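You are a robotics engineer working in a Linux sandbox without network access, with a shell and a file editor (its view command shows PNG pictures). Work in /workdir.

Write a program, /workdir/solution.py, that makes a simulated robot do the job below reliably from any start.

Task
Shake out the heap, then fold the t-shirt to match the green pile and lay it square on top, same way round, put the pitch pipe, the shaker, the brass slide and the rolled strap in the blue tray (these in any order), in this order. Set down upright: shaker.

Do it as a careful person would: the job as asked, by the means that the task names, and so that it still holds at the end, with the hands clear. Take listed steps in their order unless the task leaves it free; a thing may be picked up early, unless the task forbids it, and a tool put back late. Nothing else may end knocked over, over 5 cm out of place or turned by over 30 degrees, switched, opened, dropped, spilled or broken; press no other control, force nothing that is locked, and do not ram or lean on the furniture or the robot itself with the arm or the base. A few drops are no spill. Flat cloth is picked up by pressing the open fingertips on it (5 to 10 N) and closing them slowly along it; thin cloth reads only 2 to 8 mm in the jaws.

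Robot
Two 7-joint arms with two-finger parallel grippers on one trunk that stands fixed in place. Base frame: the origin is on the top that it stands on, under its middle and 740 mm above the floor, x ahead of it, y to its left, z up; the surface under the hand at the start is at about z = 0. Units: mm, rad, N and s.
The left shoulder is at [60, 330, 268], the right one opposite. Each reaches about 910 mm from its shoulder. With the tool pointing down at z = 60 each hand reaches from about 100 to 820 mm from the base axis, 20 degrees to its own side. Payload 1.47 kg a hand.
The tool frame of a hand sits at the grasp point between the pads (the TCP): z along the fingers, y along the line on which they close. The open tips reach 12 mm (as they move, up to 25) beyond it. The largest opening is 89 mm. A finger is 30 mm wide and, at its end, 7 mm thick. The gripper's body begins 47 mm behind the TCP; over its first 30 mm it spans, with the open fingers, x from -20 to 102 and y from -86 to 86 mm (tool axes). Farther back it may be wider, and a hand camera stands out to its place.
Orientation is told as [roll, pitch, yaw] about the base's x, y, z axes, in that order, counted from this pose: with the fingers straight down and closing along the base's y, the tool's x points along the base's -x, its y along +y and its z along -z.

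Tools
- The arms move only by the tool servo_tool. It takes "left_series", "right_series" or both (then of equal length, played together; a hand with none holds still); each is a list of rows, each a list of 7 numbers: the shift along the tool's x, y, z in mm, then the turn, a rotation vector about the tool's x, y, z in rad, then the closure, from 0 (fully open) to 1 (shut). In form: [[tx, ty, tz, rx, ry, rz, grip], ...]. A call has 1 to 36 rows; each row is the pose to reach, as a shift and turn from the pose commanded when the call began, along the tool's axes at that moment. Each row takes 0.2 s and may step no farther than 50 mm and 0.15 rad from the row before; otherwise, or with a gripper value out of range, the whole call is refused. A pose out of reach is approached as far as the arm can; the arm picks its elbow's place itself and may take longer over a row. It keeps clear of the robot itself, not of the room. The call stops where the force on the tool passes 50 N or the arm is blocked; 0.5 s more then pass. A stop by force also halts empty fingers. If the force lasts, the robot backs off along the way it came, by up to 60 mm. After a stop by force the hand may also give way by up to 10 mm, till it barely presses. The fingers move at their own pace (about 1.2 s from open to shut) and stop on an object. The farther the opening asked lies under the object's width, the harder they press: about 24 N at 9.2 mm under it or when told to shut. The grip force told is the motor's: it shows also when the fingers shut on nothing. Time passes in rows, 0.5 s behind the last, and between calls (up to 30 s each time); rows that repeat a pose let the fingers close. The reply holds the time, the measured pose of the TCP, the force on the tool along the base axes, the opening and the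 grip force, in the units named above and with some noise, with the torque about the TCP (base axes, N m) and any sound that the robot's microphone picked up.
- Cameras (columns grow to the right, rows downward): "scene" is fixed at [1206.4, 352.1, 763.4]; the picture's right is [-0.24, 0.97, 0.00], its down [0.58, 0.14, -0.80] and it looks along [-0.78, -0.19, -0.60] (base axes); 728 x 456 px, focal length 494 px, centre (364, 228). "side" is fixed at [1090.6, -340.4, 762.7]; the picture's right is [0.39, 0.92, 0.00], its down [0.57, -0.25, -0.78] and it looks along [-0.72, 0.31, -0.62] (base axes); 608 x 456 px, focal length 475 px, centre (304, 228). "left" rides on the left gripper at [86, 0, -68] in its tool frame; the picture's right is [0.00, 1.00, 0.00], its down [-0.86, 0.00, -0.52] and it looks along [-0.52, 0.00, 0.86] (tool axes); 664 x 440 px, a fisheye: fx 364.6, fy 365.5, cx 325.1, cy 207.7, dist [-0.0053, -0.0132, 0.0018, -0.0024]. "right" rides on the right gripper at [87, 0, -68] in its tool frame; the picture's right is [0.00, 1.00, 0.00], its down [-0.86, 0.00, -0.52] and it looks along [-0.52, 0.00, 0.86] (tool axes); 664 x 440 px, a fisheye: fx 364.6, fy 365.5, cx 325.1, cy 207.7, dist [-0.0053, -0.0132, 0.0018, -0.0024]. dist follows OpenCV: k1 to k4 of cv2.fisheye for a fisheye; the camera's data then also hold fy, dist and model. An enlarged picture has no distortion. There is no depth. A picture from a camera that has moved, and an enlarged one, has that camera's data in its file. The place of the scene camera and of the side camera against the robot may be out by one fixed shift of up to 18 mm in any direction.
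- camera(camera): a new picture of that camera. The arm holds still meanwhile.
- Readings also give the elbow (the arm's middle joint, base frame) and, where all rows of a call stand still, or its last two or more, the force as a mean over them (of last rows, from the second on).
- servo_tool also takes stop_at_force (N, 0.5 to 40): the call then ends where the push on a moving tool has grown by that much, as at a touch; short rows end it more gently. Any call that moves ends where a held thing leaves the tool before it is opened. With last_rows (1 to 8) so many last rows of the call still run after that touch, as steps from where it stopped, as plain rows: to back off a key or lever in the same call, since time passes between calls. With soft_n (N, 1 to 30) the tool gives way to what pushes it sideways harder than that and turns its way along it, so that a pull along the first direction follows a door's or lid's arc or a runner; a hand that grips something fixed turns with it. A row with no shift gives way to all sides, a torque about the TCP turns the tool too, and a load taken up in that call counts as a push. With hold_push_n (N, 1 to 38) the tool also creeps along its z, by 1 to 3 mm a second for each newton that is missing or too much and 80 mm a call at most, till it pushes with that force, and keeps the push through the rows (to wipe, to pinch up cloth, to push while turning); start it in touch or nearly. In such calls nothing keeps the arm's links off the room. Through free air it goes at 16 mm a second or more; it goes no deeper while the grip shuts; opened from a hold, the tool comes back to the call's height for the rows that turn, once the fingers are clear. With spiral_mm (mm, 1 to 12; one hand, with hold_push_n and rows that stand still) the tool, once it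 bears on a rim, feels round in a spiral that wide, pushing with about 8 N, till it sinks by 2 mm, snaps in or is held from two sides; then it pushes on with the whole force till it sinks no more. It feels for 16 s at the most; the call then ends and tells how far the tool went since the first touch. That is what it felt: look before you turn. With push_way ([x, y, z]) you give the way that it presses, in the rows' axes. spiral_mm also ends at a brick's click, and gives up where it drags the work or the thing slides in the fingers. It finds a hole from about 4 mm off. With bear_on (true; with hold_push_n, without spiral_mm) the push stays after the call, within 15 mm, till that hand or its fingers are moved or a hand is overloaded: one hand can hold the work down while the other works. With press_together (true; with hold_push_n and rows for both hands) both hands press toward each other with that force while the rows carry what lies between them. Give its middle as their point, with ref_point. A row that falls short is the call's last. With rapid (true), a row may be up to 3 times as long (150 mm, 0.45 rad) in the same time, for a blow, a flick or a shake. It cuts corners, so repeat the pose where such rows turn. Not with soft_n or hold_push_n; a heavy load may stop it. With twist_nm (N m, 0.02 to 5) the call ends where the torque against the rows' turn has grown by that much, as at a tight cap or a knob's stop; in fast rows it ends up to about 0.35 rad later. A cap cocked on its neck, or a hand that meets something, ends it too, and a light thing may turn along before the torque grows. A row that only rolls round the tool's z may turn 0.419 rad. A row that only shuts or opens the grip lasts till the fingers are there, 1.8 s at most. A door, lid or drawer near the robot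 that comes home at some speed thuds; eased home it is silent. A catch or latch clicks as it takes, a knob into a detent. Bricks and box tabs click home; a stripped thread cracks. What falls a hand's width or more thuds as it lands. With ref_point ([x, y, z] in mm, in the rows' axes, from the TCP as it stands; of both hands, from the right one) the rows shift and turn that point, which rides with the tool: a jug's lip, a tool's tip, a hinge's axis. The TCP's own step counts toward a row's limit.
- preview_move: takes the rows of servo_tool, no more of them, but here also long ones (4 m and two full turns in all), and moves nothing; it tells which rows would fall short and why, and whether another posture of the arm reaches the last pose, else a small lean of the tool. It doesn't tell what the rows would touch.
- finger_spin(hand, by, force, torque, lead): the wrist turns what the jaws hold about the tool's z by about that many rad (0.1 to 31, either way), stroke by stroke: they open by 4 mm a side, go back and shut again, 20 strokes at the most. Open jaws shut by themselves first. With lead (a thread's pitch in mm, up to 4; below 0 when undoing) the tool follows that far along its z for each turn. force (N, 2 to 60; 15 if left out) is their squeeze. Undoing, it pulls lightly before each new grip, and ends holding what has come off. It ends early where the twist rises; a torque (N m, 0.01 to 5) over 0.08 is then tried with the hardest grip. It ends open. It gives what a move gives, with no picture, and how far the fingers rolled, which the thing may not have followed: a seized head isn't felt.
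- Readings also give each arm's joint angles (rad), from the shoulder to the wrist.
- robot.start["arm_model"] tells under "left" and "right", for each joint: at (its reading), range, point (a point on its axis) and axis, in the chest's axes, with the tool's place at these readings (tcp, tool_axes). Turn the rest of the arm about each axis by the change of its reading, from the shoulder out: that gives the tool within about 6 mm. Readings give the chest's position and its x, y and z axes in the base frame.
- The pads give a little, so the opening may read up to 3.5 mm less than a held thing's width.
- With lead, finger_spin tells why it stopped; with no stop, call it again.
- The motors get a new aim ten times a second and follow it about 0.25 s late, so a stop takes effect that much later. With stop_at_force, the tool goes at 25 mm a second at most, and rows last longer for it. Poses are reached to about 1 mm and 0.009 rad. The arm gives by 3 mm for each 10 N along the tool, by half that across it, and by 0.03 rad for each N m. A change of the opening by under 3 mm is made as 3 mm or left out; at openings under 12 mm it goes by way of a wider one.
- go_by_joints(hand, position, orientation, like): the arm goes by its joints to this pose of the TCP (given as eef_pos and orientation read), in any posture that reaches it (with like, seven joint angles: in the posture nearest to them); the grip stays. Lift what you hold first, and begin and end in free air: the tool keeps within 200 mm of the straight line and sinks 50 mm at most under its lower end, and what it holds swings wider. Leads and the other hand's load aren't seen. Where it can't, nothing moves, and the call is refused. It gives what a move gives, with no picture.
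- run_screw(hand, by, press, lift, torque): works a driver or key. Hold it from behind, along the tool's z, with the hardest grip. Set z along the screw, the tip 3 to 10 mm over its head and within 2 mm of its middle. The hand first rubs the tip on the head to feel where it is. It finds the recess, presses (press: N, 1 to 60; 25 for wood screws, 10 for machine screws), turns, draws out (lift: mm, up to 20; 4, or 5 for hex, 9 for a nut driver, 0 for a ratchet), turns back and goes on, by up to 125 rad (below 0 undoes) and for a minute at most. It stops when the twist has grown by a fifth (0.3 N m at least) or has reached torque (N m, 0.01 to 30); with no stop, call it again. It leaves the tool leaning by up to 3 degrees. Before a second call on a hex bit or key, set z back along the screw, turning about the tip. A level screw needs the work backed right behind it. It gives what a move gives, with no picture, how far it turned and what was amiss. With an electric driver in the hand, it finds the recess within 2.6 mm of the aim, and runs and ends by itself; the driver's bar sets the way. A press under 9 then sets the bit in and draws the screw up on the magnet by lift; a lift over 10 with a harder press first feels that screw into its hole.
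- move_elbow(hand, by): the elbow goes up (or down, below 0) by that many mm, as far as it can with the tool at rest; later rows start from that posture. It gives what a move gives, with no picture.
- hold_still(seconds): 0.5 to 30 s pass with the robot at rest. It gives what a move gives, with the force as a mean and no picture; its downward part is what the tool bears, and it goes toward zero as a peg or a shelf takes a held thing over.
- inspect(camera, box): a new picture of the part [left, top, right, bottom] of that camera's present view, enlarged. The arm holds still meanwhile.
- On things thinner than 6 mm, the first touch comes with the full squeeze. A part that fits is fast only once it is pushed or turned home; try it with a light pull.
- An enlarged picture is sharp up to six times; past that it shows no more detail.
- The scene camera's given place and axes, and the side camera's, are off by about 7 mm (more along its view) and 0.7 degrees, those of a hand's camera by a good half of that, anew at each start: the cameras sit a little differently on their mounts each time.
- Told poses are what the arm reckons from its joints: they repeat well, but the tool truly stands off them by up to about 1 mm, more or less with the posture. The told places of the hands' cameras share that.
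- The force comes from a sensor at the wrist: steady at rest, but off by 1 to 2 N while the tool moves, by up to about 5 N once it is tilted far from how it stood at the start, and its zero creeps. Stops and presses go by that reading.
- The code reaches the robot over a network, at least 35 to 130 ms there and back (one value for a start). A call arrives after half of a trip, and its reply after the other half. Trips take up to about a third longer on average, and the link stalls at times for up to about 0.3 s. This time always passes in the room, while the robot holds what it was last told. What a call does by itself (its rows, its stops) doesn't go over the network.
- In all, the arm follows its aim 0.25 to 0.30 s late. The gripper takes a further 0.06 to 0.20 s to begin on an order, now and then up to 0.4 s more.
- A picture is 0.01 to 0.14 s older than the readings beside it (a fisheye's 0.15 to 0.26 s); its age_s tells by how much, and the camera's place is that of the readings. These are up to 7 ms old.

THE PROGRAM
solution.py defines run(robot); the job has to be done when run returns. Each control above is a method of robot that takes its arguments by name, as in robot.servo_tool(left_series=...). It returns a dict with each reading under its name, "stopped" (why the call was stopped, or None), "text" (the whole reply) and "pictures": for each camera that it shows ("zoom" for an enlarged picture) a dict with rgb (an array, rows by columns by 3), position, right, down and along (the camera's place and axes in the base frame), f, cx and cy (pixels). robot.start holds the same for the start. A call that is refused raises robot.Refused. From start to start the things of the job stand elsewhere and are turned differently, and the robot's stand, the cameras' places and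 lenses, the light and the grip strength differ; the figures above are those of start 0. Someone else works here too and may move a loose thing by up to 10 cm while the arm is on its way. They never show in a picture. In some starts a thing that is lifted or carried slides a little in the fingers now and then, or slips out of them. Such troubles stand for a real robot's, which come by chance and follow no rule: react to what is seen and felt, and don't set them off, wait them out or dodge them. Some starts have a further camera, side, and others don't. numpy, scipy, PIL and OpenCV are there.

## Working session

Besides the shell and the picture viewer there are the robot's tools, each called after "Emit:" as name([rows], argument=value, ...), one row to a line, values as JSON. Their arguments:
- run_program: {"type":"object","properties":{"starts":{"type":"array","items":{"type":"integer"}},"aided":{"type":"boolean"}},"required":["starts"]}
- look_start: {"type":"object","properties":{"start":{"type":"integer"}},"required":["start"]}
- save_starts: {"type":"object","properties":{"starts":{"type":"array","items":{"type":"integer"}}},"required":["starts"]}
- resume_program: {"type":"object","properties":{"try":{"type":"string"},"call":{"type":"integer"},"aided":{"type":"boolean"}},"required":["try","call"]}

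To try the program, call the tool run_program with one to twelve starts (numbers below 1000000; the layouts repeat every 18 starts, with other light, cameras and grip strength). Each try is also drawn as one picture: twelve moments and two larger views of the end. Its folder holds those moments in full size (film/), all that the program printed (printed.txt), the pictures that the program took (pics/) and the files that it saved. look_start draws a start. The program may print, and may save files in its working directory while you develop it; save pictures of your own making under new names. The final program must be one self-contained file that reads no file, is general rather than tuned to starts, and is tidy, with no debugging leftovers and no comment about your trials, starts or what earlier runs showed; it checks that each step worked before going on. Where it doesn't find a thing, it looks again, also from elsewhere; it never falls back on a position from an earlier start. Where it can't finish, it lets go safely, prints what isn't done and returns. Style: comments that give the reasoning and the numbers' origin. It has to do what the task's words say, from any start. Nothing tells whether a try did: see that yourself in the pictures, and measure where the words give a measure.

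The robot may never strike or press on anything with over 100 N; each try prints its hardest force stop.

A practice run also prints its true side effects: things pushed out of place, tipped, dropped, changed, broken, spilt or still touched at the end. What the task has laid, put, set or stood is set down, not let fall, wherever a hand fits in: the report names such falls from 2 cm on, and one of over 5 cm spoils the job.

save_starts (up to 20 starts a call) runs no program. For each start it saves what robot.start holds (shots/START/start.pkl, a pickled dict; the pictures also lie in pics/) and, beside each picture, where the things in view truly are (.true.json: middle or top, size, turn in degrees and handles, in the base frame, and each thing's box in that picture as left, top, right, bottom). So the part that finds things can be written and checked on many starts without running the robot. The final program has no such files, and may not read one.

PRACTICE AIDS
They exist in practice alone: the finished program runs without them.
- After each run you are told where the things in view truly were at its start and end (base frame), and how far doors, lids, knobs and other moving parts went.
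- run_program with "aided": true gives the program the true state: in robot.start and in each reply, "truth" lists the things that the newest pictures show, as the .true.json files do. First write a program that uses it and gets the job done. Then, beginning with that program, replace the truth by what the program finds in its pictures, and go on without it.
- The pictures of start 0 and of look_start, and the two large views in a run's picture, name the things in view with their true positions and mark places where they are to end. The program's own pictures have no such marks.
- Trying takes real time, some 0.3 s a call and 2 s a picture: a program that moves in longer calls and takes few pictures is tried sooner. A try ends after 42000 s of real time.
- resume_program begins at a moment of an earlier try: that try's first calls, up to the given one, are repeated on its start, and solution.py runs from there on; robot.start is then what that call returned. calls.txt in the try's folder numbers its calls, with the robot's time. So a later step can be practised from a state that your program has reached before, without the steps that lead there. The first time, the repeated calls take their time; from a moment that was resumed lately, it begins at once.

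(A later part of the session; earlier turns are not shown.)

```bash
cd /workdir; ls; ls src dev runs | head -120; wc -l src/* dev/*.py
```

```text
dev
pics
runs
shots
solution.py
src
start0
viz
dev:
base.py
e1.py
e2.py
e3.py
e4.py
e5p.py
e6.py
e7p.py
fake.py
grid.py
mont.py
see.py
sol_batch2.py
t1.py
tr.py
util.py

runs:
002_start0
003_start0
003_start5
004_start0
004_start5
005_start0
005_start11
005_start12
005_start13
005_start14
005_start15
005_start25
005_start33
005_start5
005_start51
005_start6
005_start7
006_start0
006_start1
006_start10
006_start11
006_start12
006_start16
006_start2
006_start3
006_start4
006_start5
006_start6
006_start7
007_start4
008_start0
009_start0
009_start1
009_start16
009_start2
009_start3
010_start0
010_start1
010_start10
010_start11
010_start12
010_start16
010_start2
010_start3
010_start4
010_start5
010_start7
010_start9
011_start0
011_start1
011_start2
011_start3
011_start4
011_start5
012_start18
012_start19
012_start20
012_start23
012_start24
012_start25
012_start27
012_start29
012_start34
012_start37
012_start40
012_start52

src:
a_core.py
c_things.py
t_things.py
   421 src/a_core.py
   212 src/c_things.py
    15 src/t_things.py
   175 dev/base.py
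    21 dev/e1.py
    35 dev/e2.py
    69 dev/e3.py
   149 dev/e4.py
    49 dev/e5p.py
   292 dev/e6.py
    48 dev/e7p.py
    46 dev/fake.py
    18 dev/grid.py
    13 dev/mont.py
    96 dev/see.py
   419 dev/sol_batch2.py
    16 dev/t1.py
    17 dev/tr.py
    14 dev/util.py
  2125 total
```

```bash
cd /workdir; cat src/a_core.py
```

```text
"""Shake out a t-shirt, fold it onto its pile, and put four small things in the tray.

All places come from the hand cameras. Their pictures are redrawn as plans seen from straight
above, so that outlines can be measured in the base frame. Units: mm, rad, N.
"""
import os, re, time  #D
from collections import namedtuple

import cv2
import numpy as np
from scipy.optimize import least_squares
from scipy.spatial.transform import Rotation

HANDS = ("left", "right")
SIDE = {"left": 1, "right": -1}
AHEAD = np.array([1.0, 0.0])
# From the robot's description and its arm model.
SHOULDER = {"left": np.array([60.0, 330.0]), "right": np.array([60.0, -330.0])}
SHOULDER_Z = 268.0
WRIST_BACK, WRIST_ASIDE = 247.0, 76.0  # the wrist's place behind and beside the TCP
ARM_SPAN = 622.0                       # shoulder to wrist, just short of a stretched elbow
FULL_OPENING = 89.0
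FINGER_HALF_WIDTH = 15.0
TOOL_DOWN = np.diag([-1.0, 1.0, -1.0])


class Trouble(Exception):
    """A step did not work."""


def log(*a):  #D
    with open('log.txt', 'a') as f: print(*a, file=f)  #D
np.set_printoptions(precision=2, suppress=True, linewidth=200)  #D
START = int((re.search(r'start(\d+)', os.getcwd()) or [0, 0])[1])  #D
# ---------------------------------------------------------------- plane geometry

Box = namedtuple("Box", "centre axis length width")


def unit(v):
    return np.asarray(v, float) / (np.linalg.norm(v) + 1e-9)


def perp(v):
    return np.array([-v[1], v[0]])


def heading(v):
    return np.arctan2(v[1], v[0])


def way_of(angle):
    return np.array([np.cos(angle), np.sin(angle)])


def wrap(angle):
    return (angle + np.pi) % (2 * np.pi) - np.pi


def distance(a, b):
    return np.linalg.norm(np.subtract(a, b), axis=-1)


def area(outline):
    return cv2.contourArea(np.float32(outline))


def resample(outline):
    """Points 2 mm apart, running anticlockwise: the inside lies to their left."""
    if cv2.contourArea(np.float32(outline), True) < 0:
        outline = outline[::-1]
    p = np.vstack([outline, outline[:1]])
    run = np.r_[0, np.cumsum(distance(p[1:], p[:-1]))]
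    at = np.arange(0, run[-1], 2.0)
    return np.c_[np.interp(at, run, p[:, 0]), np.interp(at, run, p[:, 1])]


def box_along(outline, axis):
    u, v = outline @ axis, outline @ perp(axis)
    centre = (u.max() + u.min()) / 2 * axis + (v.max() + v.min()) / 2 * perp(axis)
    return Box(centre, axis, np.ptp(u), np.ptp(v))


def box_of(outline, near=AHEAD):
    """The smallest rectangle round an outline, with its axis as near to `near` as may be."""
    angle = np.radians(cv2.minAreaRect(np.float32(outline))[2])
    return box_along(outline, max((way_of(angle + k * np.pi / 2) for k in range(4)), key=lambda a: a @ near))


def box_fill(outline):
    box = box_of(outline)
    return area(outline) / (box.length * box.width)


def box_corners(box, margin=0.0):
    u, v = (box.length / 2 + margin) * box.axis, (box.width / 2 + margin) * perp(box.axis)
    return box.centre + np.array([u + v, v - u, -u - v, u - v])


def to_box(box, xy):
    return (np.asarray(xy) - box.centre) @ np.array([box.axis, perp(box.axis)]).T


def from_box(box, u, v):
    return box.centre + u * box.axis + v * perp(box.axis)


def outside_box(box, xy):
    """How far points lie outside a box; below zero inside it."""
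    return (np.abs(to_box(box, xy)) - [box.length / 2, box.width / 2]).max(-1)


# ---------------------------------------------------------------- pictures

def project(pic, points):
    """Pixels of points of the base frame in a hand camera's fisheye picture."""
    d = np.asarray(points, float) - pic["position"]
    x, y, z = d @ pic["right"], d @ pic["down"], d @ pic["along"]
    r = np.hypot(x, y) + 1e-9
    t = np.arctan2(r, z)
    scale = t * np.polyval([*pic["dist"][::-1], 1], t * t) / r
    return np.stack([pic["cx"] + pic["f"] * x * scale, pic["cy"] + pic["fy"] * y * scale], -1)


class Plan:
    """A picture redrawn from straight above, true for what lies on the level z.

    Rows run along x and columns along y; `span` is (x from, x to, y from, y to).
    """

    def __init__(self, pic, z, span=(60, 800, -850, 850), mm=2.0):
        self.eye, self.z, self.mm = np.asarray(pic["position"], float), z, mm
        self.origin = np.array([span[0], span[2]], float)
        x, y = np.meshgrid(np.arange(span[0], span[1], mm), np.arange(span[2], span[3], mm), indexing="ij")
        u, v = np.moveaxis(project(pic, np.dstack([x, y, np.full(x.shape, z)])).astype(np.float32), -1, 0)
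        rows, columns = pic["rgb"].shape[:2]
        self.seen = (u > 1) & (u < columns - 2) & (v > 1) & (v < rows - 2)
        self.rgb = cv2.remap(cv2.GaussianBlur(np.float32(pic["rgb"]), (0, 0), 0.7), u, v, cv2.INTER_LINEAR)
        r, g, b = np.moveaxis(self.rgb, -1, 0)
        # Wood, fingers and print all hold more red than green, the tray more blue.
        self.green = self.seen & (g > 1.05 * r + 2) & (g > 1.2 * b + 2)

    def on_level(self, points):
        """Where points in space show in this plan."""
        d = np.asarray(points, float) - self.eye
        return self.eye[:2] + d[..., :2] * (self.z - self.eye[2]) / d[..., 2:]

    def fill(self, polygon):
        cells = np.round((polygon - self.origin)[:, ::-1] / self.mm).astype(np.int32)
        return cv2.fillPoly(np.zeros(self.seen.shape, np.uint8), [cells], 1) > 0

    def outlines(self, mask, least):
        """Outlines of the mask's patches of over `least` mm2, the largest first."""
        kernel = np.ones((3, 3), np.uint8)
        mask = cv2.morphologyEx(cv2.morphologyEx(np.uint8(mask), cv2.MORPH_OPEN, kernel), cv2.MORPH_CLOSE, kernel)
        found = [c[:, 0, ::-1] * self.mm + self.origin
                 for c in cv2.findContours(mask, cv2.RETR_EXTERNAL, cv2.CHAIN_APPROX_NONE)[0]]
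        return sorted((resample(c) for c in found if area(c) > least), key=area, reverse=True)


def remounted(pic, error):
    """The picture with its camera turned and shifted by `error`, given in the camera's own axes."""
    axes = np.column_stack([pic["right"], pic["down"], pic["along"]])
    right, down, along = (axes @ Rotation.from_rotvec(error[:3]).as_matrix()).T
    return {**pic, "position": pic["position"] + axes @ error[3:], "right": right, "down": down, "along": along}


def mount_error(pairs):
    """The error of a camera's mount, from pairs of pictures taken at one spot but facing opposite ways.

    The error shifts the two plans of a pair against each other: a turn by more from higher up,
    a shift by the same from any height.
    """
    level, sights = 20.0, []
    for pair in pairs:
        x, y, _ = pair[0]["position"]
        plans = [Plan(pic, level, (x - 220, x + 220, y - 220, y + 220), mm=1.0) for pic in pair]
        first, second = (np.uint8(np.clip(110 * p.rgb[..., 1] / np.median(p.rgb[..., 1][plans[0].seen & plans[1].seen]), 0, 255)) for p in plans)
        shared = cv2.erode(np.uint8(plans[0].seen & plans[1].seen), np.ones((41, 41), np.uint8))
        spots = cv2.goodFeaturesToTrack(first, 120, 0.02, 8, mask=shared, blockSize=7)
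        if spots is None:
            continue
        there = cv2.calcOpticalFlowPyrLK(first, second, spots, None, winSize=(31, 31))[0]
        back = cv2.calcOpticalFlowPyrLK(second, first, there, None, winSize=(31, 31))[0]
        sure = distance(back, spots)[:, 0] < 0.7
        for pic, cells in zip(pair, (spots, there)):
            points = np.c_[cells[sure, 0, ::-1] + plans[0].origin, np.full(sure.sum(), level)]
            sights.append((pic, (points - pic["position"]) @ np.column_stack([pic["right"], pic["down"], pic["along"]])))

    def misfit(error):
        places = []
        for pic, rays in sights:
            pic = remounted(pic, error)
            rays = rays @ np.array([pic["right"], pic["down"], pic["along"]])
            places.append(pic["position"][:2] + rays[:, :2] * (level - pic["position"][2]) / rays[:, 2:])
        # The mounts are told to be off by about 0.007 rad and 4 mm; what is not seen stays near zero.
        return np.concatenate([(a - b).ravel() for a, b in zip(places[::2], places[1::2])] + [error / np.repeat([0.007, 4], 3)])

    error = least_squares(misfit, np.zeros(6), loss="soft_l1", x_scale=np.repeat([0.007, 4], 3)).x
    log('mount', error * np.repeat([57.3, 1], 3), [len(s[1]) for s in sights[::2]], np.median(np.abs(misfit(error * 0))), np.median(np.abs(misfit(error))))  #D
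    return error


def sketch(name, plan, lines=(), points=()):  #D
    k = plan.mm  #D
    im = np.clip(cv2.resize(plan.rgb[:, :, ::-1], None, fx=k, fy=k, interpolation=cv2.INTER_CUBIC) * 1.2, 0, 255).astype(np.uint8)  #D
    cell = lambda xy: np.round((np.asarray(xy) - plan.origin)[..., ::-1] + k / 2).astype(np.int32)  #D
    for l in lines: cv2.polylines(im, [cell(l)], True, (0, 255, 255), 1)  #D
    for p in points: cv2.circle(im, tuple(int(v) for v in cell(p)), 4, (0, 0, 255), -1)  #D
    sketch.n = getattr(sketch, 'n', 0) + 1  #D
    cv2.imwrite(f'k{sketch.n:02d}_{name}.jpg', im[::-1, ::-1])  #D
    log('SKETCH', sketch.n, name, plan.origin, im.shape[:2], time.strftime('%H:%M:%S'))  #D
# ---------------------------------------------------------------- arms
# A pose is [x, y, z, lean x, lean y, yaw, closure]. The tool is turned by the yaw about the
# vertical and then tilted so that the fingers point the way of the lean, by the lean's length.

def other(hand):
    return "left" if hand == "right" else "right"


def closure(opening):
    return 1 - opening / FULL_OPENING


def tip_depth(opening):
    """How far the tips reach past the TCP: they swing on an arc, from 25 mm to 12 when open."""
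    return 25 - 13 * (max(opening - 25, 0) / 64) ** 2


def tool_axes(pose):
    tilt = Rotation.from_rotvec([pose[4], -pose[3], 0])
    return (tilt * Rotation.from_rotvec([0, 0, pose[5]])).as_matrix() @ TOOL_DOWN


def lean_and_yaw(orientation):
    axes = Rotation.from_euler("xyz", orientation).as_matrix() @ TOOL_DOWN
    lean = unit(axes[:2, 2]) * np.arccos(np.clip(-axes[2, 2], -1, 1))
    upright = Rotation.from_rotvec([-lean[1], lean[0], 0]).as_matrix() @ axes @ TOOL_DOWN
    return np.r_[lean, heading(upright[:2, 0])]


def yaw_for(hand, xy, camera_way):
    """The yaw that puts the camera on that side of the tool, the fingers closing across it.

    The last joint turns 350 degrees, centred on the camera pointing away from the shoulder.
    """
    middle = heading(np.asarray(xy[:2]) - SHOULDER[hand]) - np.pi
    return middle + wrap(heading(-np.asarray(camera_way)) - middle)


def lean_to_reach(hand, point, way=None, lean=(0, 0), span=ARM_SPAN):
    """`lean`, and as little more along `way` as brings the wrist within the arm's span."""
    out = unit(np.asarray(point[:2]) - SHOULDER[hand])
    way = out if way is None else way * np.copysign(1, way @ out)
    leans = np.asarray(lean) + np.arange(0, 1.3, 0.02)[:, None] * way
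    tilt = np.linalg.norm(leans, axis=1, keepdims=True) + 1e-9
    fingers = np.hstack([leans / tilt * np.sin(tilt), -np.cos(tilt)])
    wrist = np.asarray(point[:3]) - WRIST_BACK * fingers - np.r_[SHOULDER[hand], SHOULDER_Z]
    along = (wrist * fingers).sum(1)
    reach = np.hypot(along, distance(wrist, along[:, None] * fingers) - WRIST_ASIDE)
    return leans[np.argmax(reach <= max(span, reach.min()))]


def lean_at(hand, point, way=None, span=ARM_SPAN):
    """A lean that reaches the point: outward far off, inward where the arm would fold up."""
    out = np.asarray(point[:2]) - SHOULDER[hand]
    # Folded to its joint limits, the arm keeps an upright tool about 180 mm from its own axis.
    cramped = 190 - np.linalg.norm(out)
    if cramped < 0:
        return lean_to_reach(hand, point, way, span=span)
    way = unit(out) if way is None else way * np.copysign(1, way @ out)
    return -way * min(0.6, cramped / 150 / max(0.5, way @ unit(out)))


def make_pose(hand, point, camera_way, opening=0.0, lean=None):
    lean = lean_at(hand, point) if lean is None else lean
    return np.r_[point, lean, yaw_for(hand, point, camera_way), closure(opening)]


def moved(pose, by=(0, 0), up=0.0, opening=None):
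    pose = pose + np.r_[by, up, 0, 0, 0, 0]
    if opening is not None:
        pose[6] = closure(opening)
    return pose


def in_turn(*stations):
    """From poses of the hands at each station to each hand's list of poses."""
    return {hand: [station[hand] for station in stations] for hand in stations[0]}


class Arms:
    """Moves the hands through poses of the base frame."""

    def __init__(self, robot):
        self.robot, self.reply, self.aim = robot, robot.start, {}
        self.mount = {hand: np.zeros(6) for hand in HANDS}
        for hand in HANDS:
            # A reading gives the yaw within a turn only; the vertical joints tell which turn.
            q = self.reply[hand + "_joint angles"]
            yaw = -SIDE[hand] * (q[0] + q[2] - q[4] - q[6]) - np.pi
            self.aim[hand] = np.r_[np.zeros(5), yaw, closure(self.opening(hand))]
            self.read_pose(hand)

    def opening(self, hand):
        return self.reply[hand + "_width"]

    def upward_force(self, hand):
        return self.reply[hand + "_force"][2]

    def read_pose(self, hand):
        aim = self.aim[hand]
        aim[:3] = self.reply[hand + "_eef_pos"]
        aim[3:6] += wrap(lean_and_yaw(self.reply[hand + "_orientation"]) - aim[3:6])

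    def paths(self, goals, step=45.0, turn=0.14):
        """Straight runs through each hand's goals, cut into rows that keep the hands in step."""
        paths = {hand: [self.aim[hand]] for hand in goals}
        for station in zip(*(np.atleast_2d(poses) for poses in goals.values())):
            changes = [goal - path[-1] for goal, path in zip(station, paths.values())]
            rows = max(max(np.linalg.norm(d[:3]) / step, (np.hypot(d[3], d[4]) + abs(d[5])) / turn, 1) for d in changes)
            shares = np.linspace(0, 1, int(np.ceil(rows)) + 1)[1:, None]
            for change, path in zip(changes, paths.values()):
                path.extend(path[-1] + shares * change)
        return {hand: path[1:] for hand, path in paths.items()}

    def series(self, paths):
        arguments = {}
        for hand, path in paths.items():
            start, back = self.aim[hand], tool_axes(self.aim[hand]).T
            arguments[hand + "_series"] = [
                np.r_[back @ (pose[:3] - start[:3]), Rotation.from_matrix(back @ tool_axes(pose)).as_rotvec(),
                      np.clip(pose[6], 0, 1)].tolist() for pose in path]
        return arguments

    def play(self, paths, **options):
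        """Runs the rows; returns why they were stopped, or None."""
        for first in range(0, len(next(iter(paths.values()))), 36):
            part = {hand: path[first:first + 36] for hand, path in paths.items()}
            t0, w0 = self.reply['t'], time.time()  #D
            self.reply = self.robot.servo_tool(**self.series(part), **options)
            r = self.reply  #D
            note = [l[:190] for l in r["text"].split("\n") if not l.startswith(("left_", "right_", "t:", "chest", "stops so far")) and "joints allow" not in l]  #D
            log(f"  t={r['t']:.1f} dt={r['t']-t0:.1f} wall={time.time()-w0:.0f} n={len(next(iter(part.values())))}", options or "", *[f"{h[0]}:{r[h+'_eef_pos']} e={distance(r[h+'_eef_pos'], p[-1][:3]):.0f} F{r[h+'_force']} w={self.opening(h)}" for h, p in part.items()], *note)  #D
            for hand, path in part.items():
                self.aim[hand] = path[-1].copy()
                # Pressing makes the arm give by a few mm; more than that means it fell short.
                if self.reply["stopped"] or distance(self.reply[hand + "_eef_pos"], path[-1][:3]) > 9:
                    self.read_pose(hand)
            if self.reply["stopped"]:
                return self.reply["stopped"]
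        return None

    def go(self, goals, step=45.0, turn=0.14, **options):
        stopped = self.play(self.paths(goals, step, turn), **options)
        if stopped:
            raise Trouble("a move was stopped: " + str(stopped))

    def hurry(self, goals):
        self.go(goals, step=110, turn=0.35, rapid=True)

    def feel(self, goals, step, force):
        """Goes toward the goals till the tool meets that force; tells whether it did."""
        return bool(self.play(self.paths(goals, step), stop_at_force=force))

    def grip(self, hands, opening):
        self.go({hand: moved(self.aim[hand], opening=opening) for hand in hands})

    def can_reach(self, goals):
        paths = self.paths(goals, step=150, turn=0.6)
        try:
            return "every row is in reach" in self.robot.preview_move(**self.series(paths))["text"]
        except self.robot.Refused:
            return False

    def travel(self, goals, clear=170):
        """Up over all that stands on the table and on through the goals; an idle hand stands aside."""
        count = len(next(iter(goals.values())))
        route = {}
        for hand in HANDS:
            aside = make_pose(hand, [330, SIDE[hand] * 580, 380], AHEAD, FULL_OPENING)
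            risen = moved(self.aim[hand], up=max(clear - self.aim[hand][2], 0))
            route[hand] = [risen, *goals.get(hand, [aside] * count)]
        self.hurry(route)

    def picture(self, hand):
        r = self.robot.camera(camera=hand)  #D
        self.truth = {t['name']: t for t in r.get('truth') or []}  #D
        t = self.truth.get('green t-shirt')  #D
        if t: log('  TRUTH', t.get('own_corners'), t.get('neck'), t.get('top_z'), t.get('lies_open'))  #D
        return remounted(r["pictures"][hand], self.mount[hand])  #D
        return remounted(self.robot.camera(camera=hand)["pictures"][hand], self.mount[hand])

    def calibrate(self, spots):
        """Finds how each camera sits on its mount, over a spot where there is something to see."""
        pictures = {hand: [] for hand in spots}
        for height, side in ((600, 1), (300, 1), (300, -1), (600, -1)):
            self.travel({hand: [view_pose(hand, xy, height, side * perp(unit(xy - SHOULDER[hand])))] * 2
                         for hand, xy in spots.items()})
            for hand in spots:
                pictures[hand].append(self.picture(hand))
        for hand, (high, low, low_turned, high_turned) in pictures.items():
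            self.mount[hand] = mount_error([(high, high_turned), (low, low_turned)])

    def look(self, xy, height, hand=None):
        """A picture from that height over the place, or from as near to it as the arm gets."""
        hand = hand or ("left" if xy[1] > 0 else "right")
        # The pose is given twice, as rapid rows cut corners and the picture lags the readings.
        self.travel({hand: [view_pose(hand, xy, height)] * 2})
        return self.picture(hand)


def view_pose(hand, xy, height, way=AHEAD):
    """The camera is tilted 0.54 rad toward the fingers; a lean of 0.37 has it look nearly straight
    down, from 56 mm beside the TCP and 94 mm above it."""
    point, lean = np.r_[xy - 56 * way, height - 94.0], 0.37 * way
    while distance(lean_to_reach(hand, point, lean=lean), lean) > 0.25:
        point[:2] += 10 * unit(SHOULDER[hand] - point[:2])
    return make_pose(hand, point, way, FULL_OPENING, lean_to_reach(hand, point, lean=lean))
```

```bash
cd /workdir; cat src/c_things.py src/t_things.py
```

```text
# ---------------------------------------------------------------- the small things

# All four are upright cylinders. Sizes are as measured; `face` is the width of the coloured top
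# where only the top bears the colour. `slot` is the place in the tray, along and across it: two
# rows, each with a wide and a narrow thing, set so that the fingers fit beside them.
Kind = namedtuple("Kind", "name colour diameter height face slot")
KINDS = (Kind("pitch pipe", "red", 52, 17, 46, (36, 24)),
         Kind("brass slide", "yellow", 25, 50, None, (36, -42)),
         Kind("rolled strap", "purple", 46, 40, 46, (-36, 29)),
         Kind("shaker", "yellow", 36, 52, None, (-36, -37)))
TRAY_RIM, TRAY_FLOOR = 36.0, 4.0
BASE_PLATE = 66.0  # radius of an arm's foot
# `lying` is the way of a fallen thing's axis, and None for one that stands.
Thing = namedtuple("Thing", "kind xy lying")
AROUND = np.array([way_of(a) for a in np.linspace(0, 2 * np.pi, 24, endpoint=False)])


def colour_masks(plan):
    """Colours are judged against the wood's, which takes out the light and the colour cast."""
    r, g, b = np.moveaxis(np.log(plan.rgb + 6), -1, 0)
    wood = plan.seen & (r - b > 0.35) & (r - g > 0.1) & (g > np.log(40))
    if not wood.any():
        raise Trouble("the table is not in the picture")
    reddish, bluish = r - g - np.median((r - g)[wood]), b - g - np.median((b - g)[wood])
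    masks = {"red": (reddish > 0.3) & (bluish > -0.15),
             "yellow": bluish < -0.25,
             "purple": (bluish > 0.55) & (reddish > -0.27),
             "blue": (bluish > 0.5) & (reddish < -0.4)}
    return {colour: mask & plan.seen for colour, mask in masks.items()}


def rims(kind, xy, lying, floor):
    """Points on the edges that bound a thing's colour."""
    radius = kind.diameter / 2
    if lying is not None:
        ring = np.c_[AROUND[:, :1] * perp(lying), AROUND[:, 1] + 1] * radius
        return np.vstack([ring + np.r_[xy + end * kind.height / 2 * lying, floor] for end in (1, -1)])
    top = np.c_[xy + AROUND * (kind.face or kind.diameter) / 2, np.full(len(AROUND), floor + kind.height)]
    return top if kind.face else np.vstack([top, top - [0, 0, kind.height]])


def fit_thing(plan, outline, kind, lying, floor):
    """Shifts a model till it reaches as far as the outline in all directions; gives the misfit too."""
    extent, xy = (outline @ AROUND.T).max(0), outline.mean(0)
    for _ in range(5):
        gap = extent - (plan.on_level(rims(kind, xy, lying, floor)) @ AROUND.T).max(0)
        xy = xy + 1.8 * gap @ AROUND / len(AROUND)
    # Blur and the colour threshold widen or narrow an outline evenly, so that counts for half.
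    # In doubt, a thing stands.
    return np.hypot(gap.std(), gap.mean() / 2) + 0.5 * (lying is not None), Thing(kind, xy, lying)


def find_things(pic, tray=None):
    """The tray, as the rectangle of its rim, and the things by name, as far as the picture shows them."""
    y = pic["position"][1]
    plan = Plan(pic, TRAY_RIM, (60, 640, y - 380, y + 380), mm=1.0)
    masks = colour_masks(plan)
    rim_of_view = ~cv2.erode(np.uint8(plan.seen), np.ones((7, 7), np.uint8)).astype(bool)
    for outline in plan.outlines(masks["blue"], 12000):
        hull = cv2.convexHull(np.float32(outline))[:, 0]
        if box_fill(hull) > 0.93 and not (plan.fill(hull) & rim_of_view).any():
            tray = box_of(hull)
            break
    fits = []
    for colour in {kind.colour for kind in KINDS}:
        # Closing bridges the pipe's letters and the slide's shiny rim.
        mask = cv2.morphologyEx(np.uint8(masks[colour]), cv2.MORPH_CLOSE, np.ones((5, 5), np.uint8))
        for outline in plan.outlines(mask, 200)[:6]:
            floor = TRAY_FLOOR * (tray is not None and outside_box(tray, outline.mean(0)) < 0)
            # The two tall things may have been knocked over.
            fits.append(min((fit_thing(plan, outline, kind, lying, floor) for kind in KINDS if kind.colour == colour
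                             for lying in [None, *([] if kind.face else AROUND[:12])]), key=lambda fit: fit[0]))
    things = {thing.kind.name: thing for misfit, thing in sorted(fits, key=lambda fit: -fit[0]) if misfit < 3.0}
    log('   see', *[(t.kind.name[:5], float(round(m, 1)), t.xy.round().tolist(), t.lying) for m, t in fits])  #D
    sketch('things', plan, [plan.on_level(rims(*t, 0)) for t in things.values()] + ([box_corners(tray)] if tray else []))  #D
    return tray, things


def survey_things(arms, hand, about):
    """Looks from one place after another till the tray and all four things have been seen."""
    tray, things = None, {}
    for shift, height in (((0, 0), 450), ((-40, 110), 430), ((-40, -110), 430), ((40, 0), 620)):
        tray, seen = find_things(arms.look(about + shift, height, hand), tray)
        for k, t in seen.items(): log('   err', k, k in arms.truth and t.xy - arms.truth[k]['centre'][:2], k in arms.truth and arms.truth[k]['tilt'])  #D
        if tray and 'lesson box' in arms.truth: log('   err tray', tray.centre - arms.truth['lesson box']['top'][:2], tray[1:])  #D
        things = {**seen, **things}
        if tray and len(things) == len(KINDS):
            break
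    if tray is None:
        raise Trouble("the tray was not found")
    return tray, things


def footprint(thing):
    """Radius and height of the room that a thing takes."""
    kind = thing.kind
    if thing.lying is None:
        return kind.diameter / 2, kind.height
    return np.hypot(kind.diameter, kind.height) / 2, kind.diameter


def clearance(pose, things, tray):
    """The least room between the hand, on its way down to the pose, and what stands about."""
    opening = (1 - pose[6]) * FULL_OPENING
    # Fingers are 7 mm thick at the tip and widen toward their links; the camera's bracket reaches
    # 102 mm to the side, 47 mm behind the TCP.
    points = [(x, side * (opening / 2 + out * thick), tip_depth(opening) - back)
              for back, thick in ((0, 7), (15, 10), (30, 13), (45, 22), (60, 36))
              for x in (-FINGER_HALF_WIDTH, 0, FINGER_HALF_WIDTH) for side in (1, -1) for out in (0, 1)]
    points += [(x, y, -47) for x in (50, 75, 102) for y in (-20, 0, 20)]
    points = pose[:3] + np.array(points) @ tool_axes(pose).T
    xy, z = points[:, :2], points[:, 2]
    rooms = [np.maximum(np.abs(outside_box(tray, xy) + 2) - 2, z - TRAY_RIM)]
    rooms += [distance(xy, foot) - BASE_PLATE for foot in SHOULDER.values()]
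    for thing in things:
        radius, height = footprint(thing)
        rooms.append(np.maximum(distance(xy, thing.xy) - radius, z - height - TRAY_FLOOR))
    return np.min(rooms)


def grasp_pose(hand, thing, camera_way, tilt):
    """Open fingers round a thing. They tilt in their own plane only, so they still meet it flat."""
    kind = thing.kind
    # Tips 28 mm under the top hold a thing above its middle and stay clear of the tray's rim.
    tips = max(footprint(thing)[1] - 28, 4) + FINGER_HALF_WIDTH * np.sin(abs(tilt))
    pose = make_pose(hand, [*thing.xy, 0], camera_way, kind.diameter + 17, tilt * camera_way)
    pose[:3] = np.r_[thing.xy, tips + 10] - (tip_depth(kind.diameter) - 10) * tool_axes(pose)[:, 2]
    return pose


def plan_grasp(arms, hand, things, names, tray):
    """The named thing and the grasp with the most room that the arm can reach."""
    options = []
    for name in names:
        thing, rest = things[name], [t for t in things.values() if t.kind.name != name]
        for camera_way in AROUND if thing.lying is None else (thing.lying, -thing.lying):
            for tilt in (0, -0.2, -0.35, 0.3):
                pose = grasp_pose(hand, thing, camera_way, tilt)
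                # Over 10 mm of room is enough; then an upright hand and a short way to the tray count.
                worth = (min(clearance(pose, rest, tray), 10) - 8 * abs(tilt) + camera_way @ tray.axis
                         - distance(thing.xy, tray.centre) / 40)
                options.append((worth, thing, camera_way, tilt, pose))
    for worth, thing, camera_way, tilt, pose in sorted(options, key=lambda option: -option[0])[:80]:
        if arms.can_reach({hand: [moved(pose, up=100), pose]}):
            log('grasp', thing.kind.name, round(worth, 1), camera_way, tilt, round(clearance(pose, [t for t in things.values() if t is not thing], tray), 1))  #D
            return thing, camera_way, tilt
    raise Trouble("no way was found to take the " + names[0])


def pick_up(arms, hand, thing, camera_way, tilt, tray):
    """Takes the thing after a last look from just above it; returns the pose of the grasp."""
    kind = thing.kind
    arms.hurry({hand: [moved(grasp_pose(hand, thing, camera_way, tilt), up=100)] * 2})
    seen = find_things(arms.picture(hand), tray)[1].get(kind.name)
    if seen and kind.name in arms.truth: log('   errnear', kind.name, seen.xy - arms.truth[kind.name]['centre'][:2])  #D
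    if seen is None or distance(seen.xy, thing.xy) > 12:
        raise Trouble("the " + kind.name + " has moved")
    pose = grasp_pose(hand, thing._replace(xy=seen.xy), camera_way, tilt)
    arms.go({hand: moved(pose, up=footprint(thing)[1] - pose[2] + 35)})
    if arms.feel({hand: pose}, step=5, force=6):
        raise Trouble("the fingers met something beside the " + kind.name)
    arms.grip([hand], 0)
    if abs(arms.opening(hand) - kind.diameter) > 7:
        raise Trouble("the " + kind.name + " was missed")
    return arms.aim[hand].copy()


def set_in_tray(arms, hand, thing, grasp, rest, tray):
    """Carries the held thing low, so that it has not far to fall, and sets it down by touch."""
    kind = thing.kind
    slot = from_box(tray, *kind.slot)
    # Turning about the vertical alone keeps the thing upright, whatever the hand's tilt.
    turn = yaw_for(hand, slot, tray.axis) - grasp[5]
    spin = Rotation.from_rotvec([0, 0, turn]).as_matrix()[:2, :2]
    down = np.r_[slot + spin @ (grasp[:2] - thing.xy), grasp[2] + TRAY_FLOOR, spin @ grasp[3:5], grasp[5] + turn, 1]
    route = np.linspace(thing.xy, slot, 30)
    over = max([TRAY_RIM] + [footprint(t)[1] + TRAY_FLOOR for t in rest
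                             if distance(route, t.xy).min() < footprint(t)[0] + kind.diameter / 2 + 14]) + 8
    arms.go({hand: [moved(grasp, up=over)] * 2 + [moved(down, up=over - TRAY_FLOOR)] * 2}, step=35)
    if arms.opening(hand) < kind.diameter - 7:
        raise Trouble("the " + kind.name + " slipped out")
    touched = arms.feel({hand: moved(down, up=-5)}, step=3, force=3)
    log('   set', kind.name, touched, arms.aim[hand][2] - down[2])  #D
    arms.grip([hand], kind.diameter + 10)
    arms.go({hand: moved(arms.aim[hand], up=70)})


def fill_tray(arms, hand, about):
    """Puts the things in the tray one by one, with a new look each time; returns those left out."""
    for _ in range(3 * len(KINDS)):
        tray, things = survey_things(arms, hand, about)
        about = (tray.centre + np.mean([t.xy for t in things.values()] or [tray.centre], 0)) / 2 + [50, 0]
        left_out = [k.name for k in KINDS if k.name not in things or not stands_in(tray, things[k.name])]
        names = [name for name in left_out if name in things]
        if not names:
            break
        try:
            thing, camera_way, tilt = plan_grasp(arms, hand, things, names, tray)
            grasp = pick_up(arms, hand, thing, camera_way, tilt, tray)
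            set_in_tray(arms, hand, thing, grasp, [t for t in things.values() if t is not thing], tray)
        except Trouble as trouble:
            print("Trying again:", trouble)
            log("TROUBLE", trouble)  #D
            arms.grip([hand], 70)
    return left_out


def stands_in(tray, thing):
    upright = thing.lying is None or thing.kind.name != "shaker"
    return upright and outside_box(tray, thing.xy) < -thing.kind.diameter / 2 + 3


def run(robot):
    arms = Arms(robot)
    arms.travel({h: [view_pose(h, np.array([400, SIDE[h] * 380]), 635)] * 2 for h in HANDS})
    tray, things = find_things(arms.picture('left'))
    plan = Plan(arms.picture('right'), 30)
    pile = max(plan.outlines(plan.green, 12000)[:2], key=box_fill)
    about = (tray.centre + np.mean([t.xy for t in things.values()], 0)) / 2
    arms.calibrate({'left': about, 'right': box_of(pile).centre})
    for hgt in (600, 400):
        plan = Plan(arms.look(box_of(pile).centre + [20, 0], hgt, 'right'), 47, mm=1.0)
        box = box_of(min(plan.outlines(plan.green, 12000), key=lambda c: distance(c.mean(0), pile.mean(0))))
        log('pile', box, round(np.degrees(heading(box.axis)), 1), arms.truth.get('folded green t-shirt'))
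    left = fill_tray(arms, 'left', about + [50, 0])
    log('LEFT OUT', left)
    print('left out', left)
```

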